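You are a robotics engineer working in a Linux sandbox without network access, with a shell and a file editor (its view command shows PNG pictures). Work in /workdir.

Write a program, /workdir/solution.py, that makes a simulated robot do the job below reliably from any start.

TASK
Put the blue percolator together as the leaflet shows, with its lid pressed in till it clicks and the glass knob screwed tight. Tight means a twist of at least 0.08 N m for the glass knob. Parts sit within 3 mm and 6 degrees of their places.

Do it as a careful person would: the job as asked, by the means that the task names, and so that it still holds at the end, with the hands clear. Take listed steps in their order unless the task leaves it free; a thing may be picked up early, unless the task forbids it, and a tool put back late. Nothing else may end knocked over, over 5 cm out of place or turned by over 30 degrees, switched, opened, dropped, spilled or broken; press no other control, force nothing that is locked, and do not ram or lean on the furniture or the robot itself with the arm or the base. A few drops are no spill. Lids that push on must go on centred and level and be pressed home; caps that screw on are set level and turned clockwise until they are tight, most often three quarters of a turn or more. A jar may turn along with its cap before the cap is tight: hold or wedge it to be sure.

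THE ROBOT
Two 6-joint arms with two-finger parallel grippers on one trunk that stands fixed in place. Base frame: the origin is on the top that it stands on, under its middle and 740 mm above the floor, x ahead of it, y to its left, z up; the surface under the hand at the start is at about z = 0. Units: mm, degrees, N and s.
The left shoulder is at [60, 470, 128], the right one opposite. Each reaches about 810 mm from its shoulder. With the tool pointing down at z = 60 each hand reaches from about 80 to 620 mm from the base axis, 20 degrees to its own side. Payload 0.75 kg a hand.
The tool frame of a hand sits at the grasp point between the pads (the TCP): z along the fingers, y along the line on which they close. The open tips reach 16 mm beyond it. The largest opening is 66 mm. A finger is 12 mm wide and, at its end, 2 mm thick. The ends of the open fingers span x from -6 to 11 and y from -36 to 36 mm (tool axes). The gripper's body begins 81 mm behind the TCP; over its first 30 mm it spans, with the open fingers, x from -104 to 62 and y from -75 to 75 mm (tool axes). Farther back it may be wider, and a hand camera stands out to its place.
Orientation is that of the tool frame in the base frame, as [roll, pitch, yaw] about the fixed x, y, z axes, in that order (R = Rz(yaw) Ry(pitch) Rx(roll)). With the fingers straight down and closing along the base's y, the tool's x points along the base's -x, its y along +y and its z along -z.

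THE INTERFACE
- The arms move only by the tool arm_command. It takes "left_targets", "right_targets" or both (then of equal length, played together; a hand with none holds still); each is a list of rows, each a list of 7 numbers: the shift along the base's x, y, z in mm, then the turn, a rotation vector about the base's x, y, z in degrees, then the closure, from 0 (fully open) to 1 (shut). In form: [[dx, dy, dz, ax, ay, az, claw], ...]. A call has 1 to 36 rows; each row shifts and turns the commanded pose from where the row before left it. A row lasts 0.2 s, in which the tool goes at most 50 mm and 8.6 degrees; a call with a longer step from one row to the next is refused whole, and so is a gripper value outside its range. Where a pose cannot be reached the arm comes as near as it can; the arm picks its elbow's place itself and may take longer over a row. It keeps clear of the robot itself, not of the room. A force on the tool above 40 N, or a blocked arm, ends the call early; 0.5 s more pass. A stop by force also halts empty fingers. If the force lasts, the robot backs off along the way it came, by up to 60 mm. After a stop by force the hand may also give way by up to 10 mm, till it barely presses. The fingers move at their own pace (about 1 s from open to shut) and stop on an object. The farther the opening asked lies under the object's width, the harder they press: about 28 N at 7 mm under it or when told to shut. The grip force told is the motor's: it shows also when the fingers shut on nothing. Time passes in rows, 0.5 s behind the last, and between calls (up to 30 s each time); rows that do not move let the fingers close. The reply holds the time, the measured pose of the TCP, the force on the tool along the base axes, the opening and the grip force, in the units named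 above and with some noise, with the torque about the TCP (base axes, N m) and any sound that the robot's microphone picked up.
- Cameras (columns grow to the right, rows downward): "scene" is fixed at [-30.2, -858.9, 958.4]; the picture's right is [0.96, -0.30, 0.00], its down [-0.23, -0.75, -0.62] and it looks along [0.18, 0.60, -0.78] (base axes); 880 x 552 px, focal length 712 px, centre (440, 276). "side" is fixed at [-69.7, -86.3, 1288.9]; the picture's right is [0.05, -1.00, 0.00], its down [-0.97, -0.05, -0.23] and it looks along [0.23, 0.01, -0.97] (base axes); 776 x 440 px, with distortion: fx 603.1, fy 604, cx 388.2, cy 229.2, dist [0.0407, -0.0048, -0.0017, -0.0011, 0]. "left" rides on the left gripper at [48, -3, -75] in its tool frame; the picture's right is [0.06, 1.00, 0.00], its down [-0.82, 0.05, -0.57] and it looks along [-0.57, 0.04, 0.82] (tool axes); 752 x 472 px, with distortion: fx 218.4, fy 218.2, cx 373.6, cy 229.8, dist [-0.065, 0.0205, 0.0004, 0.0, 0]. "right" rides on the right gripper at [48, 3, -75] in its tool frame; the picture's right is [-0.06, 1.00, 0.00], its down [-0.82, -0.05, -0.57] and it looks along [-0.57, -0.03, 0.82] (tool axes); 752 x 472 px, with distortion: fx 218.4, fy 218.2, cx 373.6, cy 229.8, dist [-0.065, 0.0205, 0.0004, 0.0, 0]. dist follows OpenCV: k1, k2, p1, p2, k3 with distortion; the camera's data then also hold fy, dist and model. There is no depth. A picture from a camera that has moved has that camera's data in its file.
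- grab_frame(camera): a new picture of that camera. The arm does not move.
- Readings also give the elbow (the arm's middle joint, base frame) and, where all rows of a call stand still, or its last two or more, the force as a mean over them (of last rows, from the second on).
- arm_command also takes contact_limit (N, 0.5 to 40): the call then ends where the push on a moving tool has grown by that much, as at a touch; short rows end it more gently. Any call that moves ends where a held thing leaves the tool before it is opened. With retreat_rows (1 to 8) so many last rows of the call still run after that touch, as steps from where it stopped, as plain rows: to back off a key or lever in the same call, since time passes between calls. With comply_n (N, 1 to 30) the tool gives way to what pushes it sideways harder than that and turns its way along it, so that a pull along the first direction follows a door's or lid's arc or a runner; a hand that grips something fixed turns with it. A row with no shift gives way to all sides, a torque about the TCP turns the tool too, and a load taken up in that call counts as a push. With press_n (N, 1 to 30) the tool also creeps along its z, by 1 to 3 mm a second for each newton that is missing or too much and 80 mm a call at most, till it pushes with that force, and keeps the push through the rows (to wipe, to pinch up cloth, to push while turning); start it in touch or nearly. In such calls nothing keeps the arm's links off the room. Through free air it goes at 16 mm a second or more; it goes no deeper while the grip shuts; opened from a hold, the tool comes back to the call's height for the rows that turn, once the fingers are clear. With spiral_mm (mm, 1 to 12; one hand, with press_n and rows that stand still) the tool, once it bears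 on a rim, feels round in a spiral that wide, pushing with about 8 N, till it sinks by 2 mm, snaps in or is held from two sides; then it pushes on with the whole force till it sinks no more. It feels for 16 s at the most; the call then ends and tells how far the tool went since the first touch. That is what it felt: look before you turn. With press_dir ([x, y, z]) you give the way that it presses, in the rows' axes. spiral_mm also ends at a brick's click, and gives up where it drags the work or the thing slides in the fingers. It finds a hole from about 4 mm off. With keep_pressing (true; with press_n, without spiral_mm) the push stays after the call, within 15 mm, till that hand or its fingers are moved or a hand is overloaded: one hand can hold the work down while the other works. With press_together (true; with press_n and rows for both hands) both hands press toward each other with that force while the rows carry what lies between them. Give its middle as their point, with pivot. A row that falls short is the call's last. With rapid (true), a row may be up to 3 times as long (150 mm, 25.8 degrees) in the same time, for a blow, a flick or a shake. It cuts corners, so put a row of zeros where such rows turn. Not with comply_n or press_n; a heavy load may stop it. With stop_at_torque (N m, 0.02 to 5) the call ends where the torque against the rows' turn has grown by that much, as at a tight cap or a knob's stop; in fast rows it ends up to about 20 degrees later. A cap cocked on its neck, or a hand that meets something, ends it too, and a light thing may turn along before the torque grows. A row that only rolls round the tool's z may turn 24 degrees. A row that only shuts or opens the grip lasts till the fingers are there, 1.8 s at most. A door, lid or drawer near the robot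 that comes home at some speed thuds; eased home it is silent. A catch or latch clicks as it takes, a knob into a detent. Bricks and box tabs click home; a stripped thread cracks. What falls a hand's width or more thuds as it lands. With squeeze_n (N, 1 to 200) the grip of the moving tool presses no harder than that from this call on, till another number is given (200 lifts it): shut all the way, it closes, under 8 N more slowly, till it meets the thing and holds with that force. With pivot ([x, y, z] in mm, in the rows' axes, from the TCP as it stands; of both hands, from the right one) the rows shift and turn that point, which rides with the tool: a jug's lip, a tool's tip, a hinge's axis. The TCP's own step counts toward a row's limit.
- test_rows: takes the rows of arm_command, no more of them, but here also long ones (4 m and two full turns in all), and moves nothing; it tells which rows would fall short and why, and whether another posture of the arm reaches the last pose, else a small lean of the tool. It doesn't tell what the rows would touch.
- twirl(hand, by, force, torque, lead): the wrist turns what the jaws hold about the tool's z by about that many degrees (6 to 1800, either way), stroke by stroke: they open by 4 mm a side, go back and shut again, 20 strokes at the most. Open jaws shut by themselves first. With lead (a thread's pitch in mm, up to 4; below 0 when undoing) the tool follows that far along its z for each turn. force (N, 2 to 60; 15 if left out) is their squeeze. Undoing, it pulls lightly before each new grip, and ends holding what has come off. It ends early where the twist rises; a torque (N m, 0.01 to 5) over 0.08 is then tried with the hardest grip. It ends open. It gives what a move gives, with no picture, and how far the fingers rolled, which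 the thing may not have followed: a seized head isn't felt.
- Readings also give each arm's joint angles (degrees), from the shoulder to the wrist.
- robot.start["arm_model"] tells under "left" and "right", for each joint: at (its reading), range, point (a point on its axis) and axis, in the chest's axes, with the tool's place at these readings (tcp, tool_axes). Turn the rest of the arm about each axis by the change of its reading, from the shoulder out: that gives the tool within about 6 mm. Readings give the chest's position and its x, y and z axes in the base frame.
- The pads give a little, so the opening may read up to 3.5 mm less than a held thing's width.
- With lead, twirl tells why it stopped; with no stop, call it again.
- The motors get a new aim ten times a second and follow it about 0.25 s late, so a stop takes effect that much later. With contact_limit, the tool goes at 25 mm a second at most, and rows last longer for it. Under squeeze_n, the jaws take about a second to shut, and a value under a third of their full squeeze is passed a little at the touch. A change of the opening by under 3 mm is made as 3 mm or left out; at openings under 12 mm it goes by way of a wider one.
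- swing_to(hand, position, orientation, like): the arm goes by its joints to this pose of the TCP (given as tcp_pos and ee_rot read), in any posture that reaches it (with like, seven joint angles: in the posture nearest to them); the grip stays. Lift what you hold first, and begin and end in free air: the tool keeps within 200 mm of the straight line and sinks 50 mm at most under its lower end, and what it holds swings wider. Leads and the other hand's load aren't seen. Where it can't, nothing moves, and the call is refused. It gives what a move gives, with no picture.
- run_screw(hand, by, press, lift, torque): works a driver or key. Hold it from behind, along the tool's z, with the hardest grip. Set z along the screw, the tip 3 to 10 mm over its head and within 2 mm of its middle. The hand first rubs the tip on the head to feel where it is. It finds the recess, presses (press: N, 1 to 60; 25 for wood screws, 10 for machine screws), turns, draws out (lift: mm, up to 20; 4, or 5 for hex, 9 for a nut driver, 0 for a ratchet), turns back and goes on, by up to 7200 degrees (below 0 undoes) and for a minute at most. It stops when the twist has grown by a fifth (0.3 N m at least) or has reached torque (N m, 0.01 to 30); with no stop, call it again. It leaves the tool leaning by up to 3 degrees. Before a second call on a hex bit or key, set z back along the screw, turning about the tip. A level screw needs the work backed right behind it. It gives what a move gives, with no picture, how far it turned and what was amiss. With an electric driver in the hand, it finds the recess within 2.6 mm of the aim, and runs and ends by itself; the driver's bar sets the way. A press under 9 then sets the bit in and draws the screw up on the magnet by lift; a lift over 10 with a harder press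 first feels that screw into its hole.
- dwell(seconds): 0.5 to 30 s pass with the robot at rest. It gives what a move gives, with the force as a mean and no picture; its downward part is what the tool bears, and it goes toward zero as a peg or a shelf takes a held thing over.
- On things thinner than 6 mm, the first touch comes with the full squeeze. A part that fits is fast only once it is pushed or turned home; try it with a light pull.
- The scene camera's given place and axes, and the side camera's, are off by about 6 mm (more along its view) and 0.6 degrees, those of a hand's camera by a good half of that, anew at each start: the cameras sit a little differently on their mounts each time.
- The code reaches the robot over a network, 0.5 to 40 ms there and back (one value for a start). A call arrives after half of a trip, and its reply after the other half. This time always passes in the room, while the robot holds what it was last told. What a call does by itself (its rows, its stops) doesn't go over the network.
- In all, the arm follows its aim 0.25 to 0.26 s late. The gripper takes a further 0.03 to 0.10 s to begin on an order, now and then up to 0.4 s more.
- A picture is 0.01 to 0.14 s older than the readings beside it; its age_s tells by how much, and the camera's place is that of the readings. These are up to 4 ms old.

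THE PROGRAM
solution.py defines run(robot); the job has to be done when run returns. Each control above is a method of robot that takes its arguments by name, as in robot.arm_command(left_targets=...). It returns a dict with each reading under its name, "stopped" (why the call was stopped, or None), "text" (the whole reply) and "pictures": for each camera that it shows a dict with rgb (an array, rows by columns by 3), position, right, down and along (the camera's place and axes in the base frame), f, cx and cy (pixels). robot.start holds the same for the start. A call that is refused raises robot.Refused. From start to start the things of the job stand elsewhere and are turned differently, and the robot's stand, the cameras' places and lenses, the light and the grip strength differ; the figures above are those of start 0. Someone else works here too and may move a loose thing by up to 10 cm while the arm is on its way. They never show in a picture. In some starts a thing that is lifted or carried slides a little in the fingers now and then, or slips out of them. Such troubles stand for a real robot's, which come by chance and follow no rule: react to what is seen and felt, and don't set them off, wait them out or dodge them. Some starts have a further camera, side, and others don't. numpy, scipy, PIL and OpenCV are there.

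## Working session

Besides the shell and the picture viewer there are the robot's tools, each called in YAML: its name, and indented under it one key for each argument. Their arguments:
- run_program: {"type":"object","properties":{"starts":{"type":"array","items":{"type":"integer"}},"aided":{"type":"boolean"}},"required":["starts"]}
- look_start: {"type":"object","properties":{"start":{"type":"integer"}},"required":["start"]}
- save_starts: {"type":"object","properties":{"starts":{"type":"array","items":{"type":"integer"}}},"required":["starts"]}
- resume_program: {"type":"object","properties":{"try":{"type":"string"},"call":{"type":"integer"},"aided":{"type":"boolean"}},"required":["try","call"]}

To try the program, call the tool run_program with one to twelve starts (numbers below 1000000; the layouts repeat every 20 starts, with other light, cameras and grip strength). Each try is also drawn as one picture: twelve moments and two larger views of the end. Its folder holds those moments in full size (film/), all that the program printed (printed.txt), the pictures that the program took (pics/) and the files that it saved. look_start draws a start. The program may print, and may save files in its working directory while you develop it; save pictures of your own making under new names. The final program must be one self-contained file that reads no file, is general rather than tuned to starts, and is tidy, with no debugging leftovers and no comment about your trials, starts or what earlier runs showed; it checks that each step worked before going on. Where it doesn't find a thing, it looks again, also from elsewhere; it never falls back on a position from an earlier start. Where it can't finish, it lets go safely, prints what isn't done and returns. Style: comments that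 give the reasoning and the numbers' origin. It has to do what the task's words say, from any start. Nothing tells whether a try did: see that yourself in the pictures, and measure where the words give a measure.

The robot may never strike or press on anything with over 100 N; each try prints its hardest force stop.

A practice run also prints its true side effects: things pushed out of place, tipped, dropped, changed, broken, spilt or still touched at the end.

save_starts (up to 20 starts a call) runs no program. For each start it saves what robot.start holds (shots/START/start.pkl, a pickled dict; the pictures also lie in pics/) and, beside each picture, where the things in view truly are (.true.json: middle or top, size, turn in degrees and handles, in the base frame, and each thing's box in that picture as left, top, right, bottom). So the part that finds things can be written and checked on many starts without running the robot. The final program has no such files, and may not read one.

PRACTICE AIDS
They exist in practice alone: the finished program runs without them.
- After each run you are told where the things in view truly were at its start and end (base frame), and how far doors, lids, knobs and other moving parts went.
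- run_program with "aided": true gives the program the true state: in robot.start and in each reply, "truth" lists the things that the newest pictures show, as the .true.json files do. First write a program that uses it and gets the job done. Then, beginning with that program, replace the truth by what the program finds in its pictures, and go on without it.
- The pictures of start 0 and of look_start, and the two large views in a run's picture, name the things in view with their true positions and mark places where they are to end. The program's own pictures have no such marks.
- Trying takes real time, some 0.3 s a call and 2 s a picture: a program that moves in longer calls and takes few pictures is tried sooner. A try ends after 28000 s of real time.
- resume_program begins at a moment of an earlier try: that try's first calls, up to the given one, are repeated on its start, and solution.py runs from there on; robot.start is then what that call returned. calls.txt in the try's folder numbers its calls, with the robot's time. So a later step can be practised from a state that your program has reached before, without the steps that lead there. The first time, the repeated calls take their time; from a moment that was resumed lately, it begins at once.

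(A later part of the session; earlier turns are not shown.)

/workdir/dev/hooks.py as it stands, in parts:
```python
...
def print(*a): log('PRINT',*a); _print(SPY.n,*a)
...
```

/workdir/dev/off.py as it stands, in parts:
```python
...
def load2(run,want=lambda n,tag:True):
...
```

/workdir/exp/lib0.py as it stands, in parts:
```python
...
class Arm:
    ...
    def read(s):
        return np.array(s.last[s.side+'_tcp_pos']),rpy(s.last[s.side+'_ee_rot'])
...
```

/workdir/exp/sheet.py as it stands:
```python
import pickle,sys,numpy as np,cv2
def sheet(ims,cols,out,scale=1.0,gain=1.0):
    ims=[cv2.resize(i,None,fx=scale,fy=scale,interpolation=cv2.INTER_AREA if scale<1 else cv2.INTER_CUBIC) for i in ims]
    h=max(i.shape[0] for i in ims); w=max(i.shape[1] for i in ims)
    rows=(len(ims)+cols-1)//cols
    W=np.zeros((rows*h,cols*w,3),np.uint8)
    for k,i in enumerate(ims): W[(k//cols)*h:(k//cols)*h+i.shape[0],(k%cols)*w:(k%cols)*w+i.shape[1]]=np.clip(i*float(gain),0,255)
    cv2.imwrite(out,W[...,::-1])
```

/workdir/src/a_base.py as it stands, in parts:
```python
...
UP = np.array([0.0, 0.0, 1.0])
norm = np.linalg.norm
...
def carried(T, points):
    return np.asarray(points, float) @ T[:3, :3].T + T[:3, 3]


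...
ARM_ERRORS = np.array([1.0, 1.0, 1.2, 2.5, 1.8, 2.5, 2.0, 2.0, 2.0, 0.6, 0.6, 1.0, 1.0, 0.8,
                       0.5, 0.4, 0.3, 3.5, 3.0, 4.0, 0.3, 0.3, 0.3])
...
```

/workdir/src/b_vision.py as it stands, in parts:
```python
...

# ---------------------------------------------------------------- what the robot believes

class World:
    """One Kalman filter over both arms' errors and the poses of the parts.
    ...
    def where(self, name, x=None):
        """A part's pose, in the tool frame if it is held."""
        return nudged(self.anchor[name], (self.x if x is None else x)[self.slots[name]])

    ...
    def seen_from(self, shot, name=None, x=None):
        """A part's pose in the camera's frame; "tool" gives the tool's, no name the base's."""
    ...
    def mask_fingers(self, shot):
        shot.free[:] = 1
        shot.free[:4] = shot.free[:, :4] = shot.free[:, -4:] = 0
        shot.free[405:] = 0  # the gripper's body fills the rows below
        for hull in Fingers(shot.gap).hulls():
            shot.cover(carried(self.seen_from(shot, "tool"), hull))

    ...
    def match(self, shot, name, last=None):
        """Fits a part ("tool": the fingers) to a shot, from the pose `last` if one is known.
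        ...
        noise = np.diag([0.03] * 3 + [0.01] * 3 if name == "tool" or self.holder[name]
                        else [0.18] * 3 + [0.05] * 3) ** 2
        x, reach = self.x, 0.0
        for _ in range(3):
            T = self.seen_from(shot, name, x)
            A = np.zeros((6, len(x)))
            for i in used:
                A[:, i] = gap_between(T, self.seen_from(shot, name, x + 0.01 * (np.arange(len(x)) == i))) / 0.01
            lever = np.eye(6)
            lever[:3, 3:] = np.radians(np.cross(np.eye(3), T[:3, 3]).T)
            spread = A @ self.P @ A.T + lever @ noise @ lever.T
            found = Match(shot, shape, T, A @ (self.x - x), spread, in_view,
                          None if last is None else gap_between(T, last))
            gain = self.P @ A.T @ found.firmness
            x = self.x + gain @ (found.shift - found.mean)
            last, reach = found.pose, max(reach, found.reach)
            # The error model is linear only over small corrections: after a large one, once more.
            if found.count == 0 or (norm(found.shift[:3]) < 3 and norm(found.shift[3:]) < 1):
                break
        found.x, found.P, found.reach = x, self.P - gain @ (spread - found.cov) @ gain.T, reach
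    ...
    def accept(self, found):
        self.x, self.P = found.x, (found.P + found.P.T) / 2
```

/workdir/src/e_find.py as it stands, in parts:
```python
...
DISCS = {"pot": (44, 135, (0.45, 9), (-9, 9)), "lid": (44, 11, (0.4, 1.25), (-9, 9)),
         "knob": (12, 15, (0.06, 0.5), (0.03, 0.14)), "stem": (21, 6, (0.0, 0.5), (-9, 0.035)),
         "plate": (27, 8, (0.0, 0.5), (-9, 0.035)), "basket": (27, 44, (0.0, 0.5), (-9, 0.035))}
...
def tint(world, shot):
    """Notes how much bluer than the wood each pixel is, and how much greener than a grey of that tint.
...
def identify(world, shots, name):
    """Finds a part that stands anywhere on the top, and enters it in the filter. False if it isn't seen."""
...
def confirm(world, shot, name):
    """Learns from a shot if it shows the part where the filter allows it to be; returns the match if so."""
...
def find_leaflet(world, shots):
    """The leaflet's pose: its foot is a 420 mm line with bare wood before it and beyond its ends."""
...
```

View /workdir/tmp/a.png

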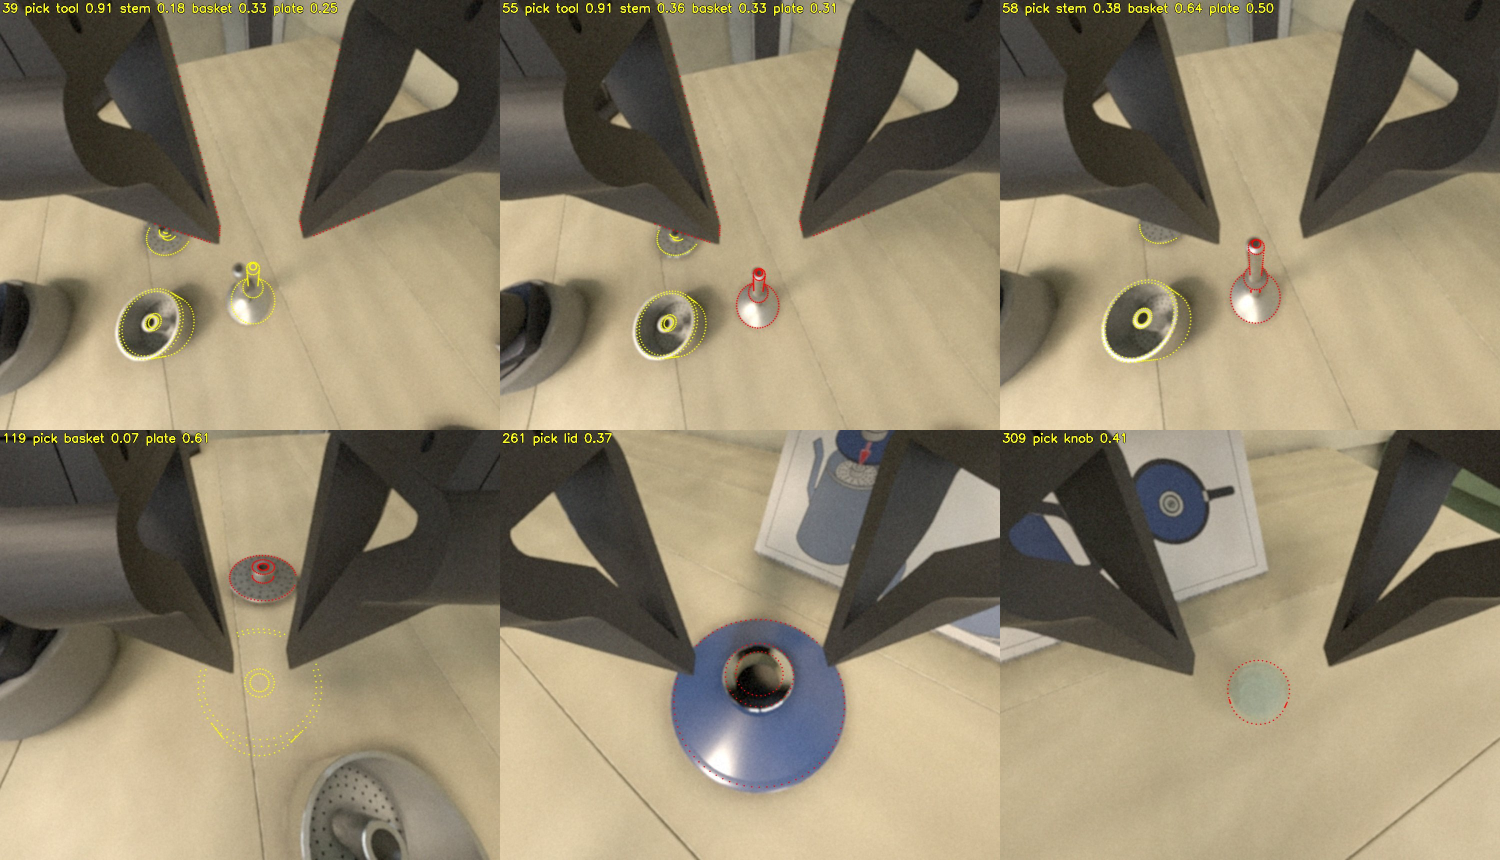

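```bash
cd /workdir && python3 - <<'E'
s=open('src/b_vision.py').read()
s=s.replace('''            lever = np.eye(6)
            lever[:3, 3:] = np.radians(np.cross(np.eye(3), T[:3, 3]).T)
            spread = A @ self.P @ A.T + lever @ noise @ lever.T
''','''            lever = np.eye(6)
            lever[:3, 3:] = np.radians(np.cross(np.eye(3), T[:3, 3]).T)
            spread = A @ self.P @ A.T + lever @ noise @ lever.T + (0 if name == "tool" else edge_bias(shape, T))
''')
s=s.replace('''# ---------------------------------------------------------------- what the robot believes
''','''def edge_bias(shape, T):
    """The covariance of the nudge by which blur and glare shift a whole outline alike, by about 0.4 px.

    That misleads most about the distance of a small, far part, which only its size tells.
    """
    middle = carried(T, UP * shape.height / 2)
    far = norm(middle)
    ray, size = middle / far, max(shape.radius, shape.height / 2)
    slip = BIAS * far / 218  # in mm at the part; 218 px is the focal length
    cov = np.diag([slip] * 3 + [np.degrees(slip / size)] * 3) ** 2
    cov[:3, :3] += np.outer(ray, ray) * (slip * far / size) ** 2
    lever = np.eye(6)
    lever[:3, 3:] = np.radians(np.cross(np.eye(3), T[:3, 3] - middle).T)
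    return lever @ cov @ lever.T


BIAS = 0.4


# ---------------------------------------------------------------- what the robot believes
''')
open('src/b_vision.py','w').write(s)
E
cat > dev/t2.py <<'E'
exec(open('/workdir/dev/off.py').read())
run=sys.argv[1]; S=load2(run,lambda n,tag:n<72); T=S[10].truth
for BIAS in map(float,sys.argv[2:]):
    W=World(); t0=time.time()
    for s in S[:11]:
        m=W.match(s,'tool')
        if m.share>.6: W.accept(m)
        W.mask_fingers(s); tint(W,s)
    t1=time.time()
    for n in DISCS:
        identify(W,S[:11],n)
        if n=='lid': W.leaflet=find_leaflet(W,S[:11])
    print('BIAS',BIAS,'%.0fs %.0fs'%(t1-t0,time.time()-t1),' '.join('%s %s±%s'%(n,np.round(W.where(n)[:2,3]-T[n]['centre'][:2]),np.round(np.sqrt(np.diag(W.P)[W.slots[n][:2]]))) for n in W.anchor))
    print('   ',np.round(W.x[23:46]/ARM_ERRORS,1))
    for s in S[11:12]+S[-3:]:
        t1=time.time(); W.mask_fingers(s); tint(W,s); o=''
        for n in sorted(W.anchor,key=lambda n:norm(W.seen_from(s,n)[:3,3])):
            m=W.match(s,n); ok=confirm(W,s,n)
            if m.count: o+=' %s%s %.2f/%d/s%.0f'%('' if ok else '~',n,m.share,m.count,m.surprise)
        print('  ',s.n,o,'%.1fs'%(time.time()-t1))
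    print('   ',np.round(W.x[23:46]/ARM_ERRORS,1))
E
python3 dev/t2.py 015_start13 0.001 0.3 > tmp/o1 & python3 dev/t2.py 015_start13 0.5 0.8 > tmp/o2; wait; cat tmp/o1 tmp/o2; head -c 600 runs/015_start13/calls.txt; ls -la --time-style=full-iso runs/015_start13/dbg | awk '{print $7,$9}' | cut -c1-8,19-30 | tr '\n' ' '
```

```text
BIAS 0.001 0s 15s pot [-6. -7.]±[2. 2.] lid [-6. -9.]±[2. 2.] knob [-11. -10.]±[2. 2.] stem [-5. -6.]±[2. 2.] plate [-3. -3.]±[2. 2.] basket [-5. -5.]±[2. 2.]
    [ 1.1 -1.1  0.3  0.3  1.4 -0.4 -0.  -2.8 -0.6  3.  -1.5  0.8 -1.2  0.1  2.1  0.1 -0.1 -0.6  1.   1.1 -1.4  1.1  0.7]
   39  ~stem 0.18/151/s5 ~basket 0.32/222/s28 ~plate 0.24/60/s18 0.4s
   55  ~stem 0.17/152/s5 ~basket 0.34/221/s26 ~plate 0.29/35/s6 0.3s
   58  ~stem 0.18/154/s6 ~basket 0.19/220/s1 ~plate 0.29/22/s10 0.3s
   70  ~stem 0.11/152/s5 ~basket 0.20/220/s4 0.3s
    [ 1.1 -1.1  0.3  0.3  1.4 -0.4 -0.  -2.8 -0.6  3.  -1.5  0.8 -1.2  0.1  2.1  0.1 -0.1 -0.6  1.   1.1 -1.4  1.1  0.7]
BIAS 0.3 0s 16s pot [-6. -4.]±[2. 2.] lid [-7. -3.]±[2. 2.] knob [-9. -3.]±[2. 2.] stem [-6. -2.]±[2. 2.] plate [-4. -0.]±[2. 2.] basket [-6. -2.]±[2. 2.]
    [-1.  -0.8  0.5  0.8  1.2 -1.3  0.1 -1.8  0.3  0.4 -1.  -0.2  0.1  0.1  0.2  0.1 -0.1 -0.6  1.   1.2 -1.5  0.7  0.6]
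   39  stem 0.57/150/s5 basket 0.67/223/s0 plate 0.41/54/s7 0.3s
   55  stem 0.50/151/s2 basket 0.65/222/s0 plate 0.46/52/s3 0.2s
   58  stem 0.53/152/s2 basket 0.68/222/s0 ~plate 0.60/21/s3 0.2s
   70  stem 0.51/148/s4 basket 0.71/222/s0 ~plate 0.69/12/s1 0.2s
    [-1.1 -1.2  0.5  0.9  1.3 -1.3  0.2 -1.7 -0.2  0.2 -0.5  0.3  0.5  0.2  0.7 -0.  -0.1 -0.6  1.   1.2 -1.5  0.7  0.6]
BIAS 0.5 0s 16s pot [-7. -4.]±[2. 2.] lid [-7. -2.]±[2. 2.] knob [-8. -2.]±[2. 2.] stem [-6. -1.]±[2. 2.] plate [-5.  0.]±[2. 2.] basket [-6. -1.]±[2. 2.]
    [-0.9 -0.7  0.5  0.8  1.2 -1.2  0.1 -1.7  0.3  0.7 -1.2 -0.5  0.2  0.   0.1  0.1 -0.1 -0.6  1.   1.2 -1.5  0.7  0.6]
   39  stem 0.58/150/s4 basket 0.67/223/s0 plate 0.45/55/s5 0.3s
   55  stem 0.50/150/s2 basket 0.65/222/s0 plate 0.52/55/s4 0.3s
   58  stem 0.53/152/s1 basket 0.68/222/s0 ~plate 0.61/21/s2 0.3s
   70  stem 0.52/150/s2 basket 0.71/222/s0 ~plate 0.70/12/s1 0.3s
    [-1.  -0.9  0.4  0.8  1.3 -1.3  0.2 -1.6 -0.2  0.5 -0.6 -0.2  0.4  0.2  0.5 -0.1 -0.1 -0.6  1.   1.2 -1.5  0.7  0.6]
BIAS 0.8 0s 16s pot [-7. -3.]±[2. 2.] lid [-8. -2.]±[2. 2.] knob [-10.  -2.]±[3. 3.] stem [-6. -1.]±[2. 2.] plate [-6.  0.]±[2. 2.] basket [-6. -1.]±[2. 2.]
    [-0.8 -0.2  0.4  0.8  1.3 -1.2  0.1 -1.1  0.2  1.2 -0.6 -0.2  0.  -0.   0.1  0.1 -0.  -0.6  1.   1.1 -1.5  0.9  0.6]
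   39  stem 0.58/150/s1 basket 0.67/223/s0 plate 0.47/55/s3 0.4s
   55  stem 0.50/150/s0 basket 0.65/222/s0 plate 0.58/54/s4 0.3s
   58  stem 0.54/152/s0 basket 0.68/222/s0 ~plate 0.60/21/s2 0.4s
   70  stem 0.53/148/s1 basket 0.71/222/s0 0.3s
    [-1.  -0.3  0.4  0.8  1.3 -1.2  0.1 -1.  -0.   1.2 -0.5 -0.2  0.1  0.1  0.2  0.  -0.1 -0.6  1.   1.1 -1.5  0.9  0.6]
1 1.5 s arm_command
2 4.0 s arm_command
3 4.8 s arm_command
4 4.8 s grab_frame
5 7.8 s arm_command
6 8.5 s arm_command
7 8.6 s grab_frame
8 12.8 s arm_command
9 13.5 s arm_command
10 13.5 s grab_frame
11 16.1 s arm_command
12 16.9 s arm_command
13 16.9 s grab_frame
14 19.1 s arm_command
15 19.8 s arm_command
16 19.9 s grab_frame
17 23.2 s arm_command
18 26.2 s arm_command
19 26.9 s arm_command
20 27.0 s grab_frame
21 28.6 s arm_command
22 29.3 s arm_command
23 29.4 s grab_frame
24 32.6 s arm_command
25 33.3 s arm_command
26 33.3 s grab_frame
27 35.5 s arm_command
28 36.3 s arm_command
29 36.3   14:01:25 . 14:01:52 .. 13:48:16 0004.jpg 13:48:23 0007.jpg 13:48:30 0010.jpg 13:48:34 0013.jpg 13:48:39 0016.jpg 13:48:46 0020.jpg 13:48:49 0023.jpg 13:48:55 0026.jpg 13:48:58 0029.jpg 13:49:02 0032.jpg 13:49:06 0035.jpg 13:49:46 0039.jpg 13:49:52 0043.jpg 13:49:58 0047.jpg 13:50:03 0051.jpg 13:50:09 0055.jpg 13:50:12 0058.jpg 13:50:23 0070.jpg 13:50:32 0075.jpg 13:50:45 0078.jpg 13:50:49 0081.jpg 13:51:09 0096.jpg 13:51:30 0112.jpg 13:51:39 0116.jpg 13:51:43 0119.jpg 13:51:56 0125.jpg 13:51:59 0128.jpg 13:52:13 0140.jpg 13:52:23 0145.jpg 13:52:33 0148.jpg 13:52:37 0151.jpg 13:53:22 0183.jpg 13:53:33 0187.jpg 13:53:36 0190.jpg 13:53:48 0202.jpg 13:53:59 0207.jpg 13:54:10 0210.jpg 13:54:15 0213.jpg 13:55:16 0254.jpg 13:55:26 0258.jpg 13:55:29 0261.jpg 13:55:39 0270.jpg 13:55:49 0275.jpg 13:56:01 0278.jpg 13:56:05 0281.jpg 13:56:46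 0302.jpg 13:56:57 0306.jpg 13:57:01 0309.jpg 13:57:11 0320.jpg 13:57:21 0325.jpg 13:57:45 0329.jpg 13:57:49 0332.jpg 14:00:29 0377.jpg 14:00:43 0389.jpg 14:01:25 0401.jpg 
```

```bash
cd /workdir && ls -la . src dev exp && cat build.sh && wc -l src/*.py
```

```text
.:
total 132
drwxr-xr-x 11 agent agent  4096 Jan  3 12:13 .
drwxr-xr-x 22 root  root   4096 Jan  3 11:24 ..
drwxr-xr-x  2 agent agent  4096 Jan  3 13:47 __pycache__
-rwxr-xr-x  1 agent agent   271 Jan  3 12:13 build.sh
drwxr-xr-x  2 agent agent  4096 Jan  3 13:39 dev
drwxr-xr-x  2 agent agent  4096 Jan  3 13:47 exp
drwxr-xr-x  2 agent agent  4096 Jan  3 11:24 pics
drwxr-xr-x 27 agent agent  4096 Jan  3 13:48 runs
drwxr-xr-x 42 agent agent  4096 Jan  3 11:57 shots
-rw-r--r--  1 agent agent 76992 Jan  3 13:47 solution.py
drwxr-xr-x  2 agent agent  4096 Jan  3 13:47 src
drwxr-xr-x  3 agent agent  4096 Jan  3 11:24 start0
drwxr-xr-x  2 agent agent  4096 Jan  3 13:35 tmp

dev:
total 68
drwxr-xr-x  2 agent agent 4096 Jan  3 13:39 .
drwxr-xr-x 11 agent agent 4096 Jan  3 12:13 ..
-rw-r--r--  1 agent agent 2042 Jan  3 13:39 cover.py
-rw-r--r--  1 agent agent 6255 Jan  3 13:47 hooks.py
-rw-r--r--  1 agent agent 3038 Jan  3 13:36 off.py
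-rw-r--r--  1 agent agent 1107 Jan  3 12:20 plot.py
-rw-r--r--  1 agent agent  523 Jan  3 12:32 sh.py
-rw-r--r--  1 agent agent 1120 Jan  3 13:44 t1.py
-rw-r--r--  1 agent agent 1075 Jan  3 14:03 t2.py
-rw-r--r--  1 agent agent  702 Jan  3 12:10 t3.py
-rw-r--r--  1 agent agent 1153 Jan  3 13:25 t4.py
-rw-r--r--  1 agent agent 2391 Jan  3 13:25 t5.py
-rw-r--r--  1 agent agent  719 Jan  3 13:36 t6.py
-rw-r--r--  1 agent agent 1033 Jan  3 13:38 t7.py
-rw-r--r--  1 agent agent  949 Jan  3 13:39 t8.py
-rw-r--r--  1 agent agent 1686 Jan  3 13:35 t9.py

exp:
total 108
drwxr-xr-x  2 agent agent 4096 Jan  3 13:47 .
drwxr-xr-x 11 agent agent 4096 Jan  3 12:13 ..
-rw-r--r--  1 agent agent 8374 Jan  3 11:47 ba.py
-rw-r--r--  1 agent agent 3170 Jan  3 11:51 cal.py
-rw-r--r--  1 agent agent  468 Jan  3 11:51 cal2.py
-rw-r--r--  1 agent agent 2236 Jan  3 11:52 cal3.py
-rw-r--r--  1 agent agent 2230 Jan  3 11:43 e1.py
-rw-r--r--  1 agent agent 1373 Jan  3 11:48 e2.py
-rw-r--r--  1 agent agent  645 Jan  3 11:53 e3.py
-rw-r--r--  1 agent agent  668 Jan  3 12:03 e4.py
-rw-r--r--  1 agent agent  925 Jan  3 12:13 e5.py
-rw-r--r--  1 agent agent  791 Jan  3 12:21 e6.py
-rw-r--r--  1 agent agent 4942 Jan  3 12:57 e7.py
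-rw-r--r--  1 agent agent 5928 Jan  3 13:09 e8.py
-rw-r--r--  1 agent agent 4015 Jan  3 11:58 fing.py
-rw-r--r--  1 agent agent 2297 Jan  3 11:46 geo.py
-rw-r--r--  1 agent agent 1444 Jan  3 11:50 kin.py
-rw-r--r--  1 agent agent  776 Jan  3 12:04 lf.py
-rw-r--r--  1 agent agent 2068 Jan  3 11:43 lib0.py
-rw-r--r--  1 agent agent  625 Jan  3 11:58 mast.py
-rw-r--r--  1 agent agent    1 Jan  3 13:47 none.py
-rw-r--r--  1 agent agent  882 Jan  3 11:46 ov.py
-rw-r--r--  1 agent agent  506 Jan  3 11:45 sheet.py

src:
total 84
drwxr-xr-x  2 agent agent  4096 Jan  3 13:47 .
drwxr-xr-x 11 agent agent  4096 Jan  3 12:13 ..
-rw-r--r--  1 agent agent 11220 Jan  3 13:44 a_base.py
-rw-r--r--  1 agent agent 16123 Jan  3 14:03 b_vision.py
-rw-r--r--  1 agent agent  6645 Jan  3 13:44 c_arm.py
-rw-r--r--  1 agent agent 11597 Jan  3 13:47 d_plan.py
-rw-r--r--  1 agent agent  9808 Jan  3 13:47 e_find.py
-rw-r--r--  1 agent agent 16110 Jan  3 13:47 f_job.py
#!/bin/sh
# build.sh            -> final program;  build.sh FILE -> with dev hooks and an experiment
cd /workdir
if [ -z "$1" ]; then cat src/*.py > solution.py; else cat src/*.py dev/hooks.py "$@" > solution.py; fi
python3 -m py_compile solution.py && wc -l solution.py
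  254 src/a_base.py
  318 src/b_vision.py
  129 src/c_arm.py
  225 src/d_plan.py
  176 src/e_find.py
  349 src/f_job.py
 1451 total
```

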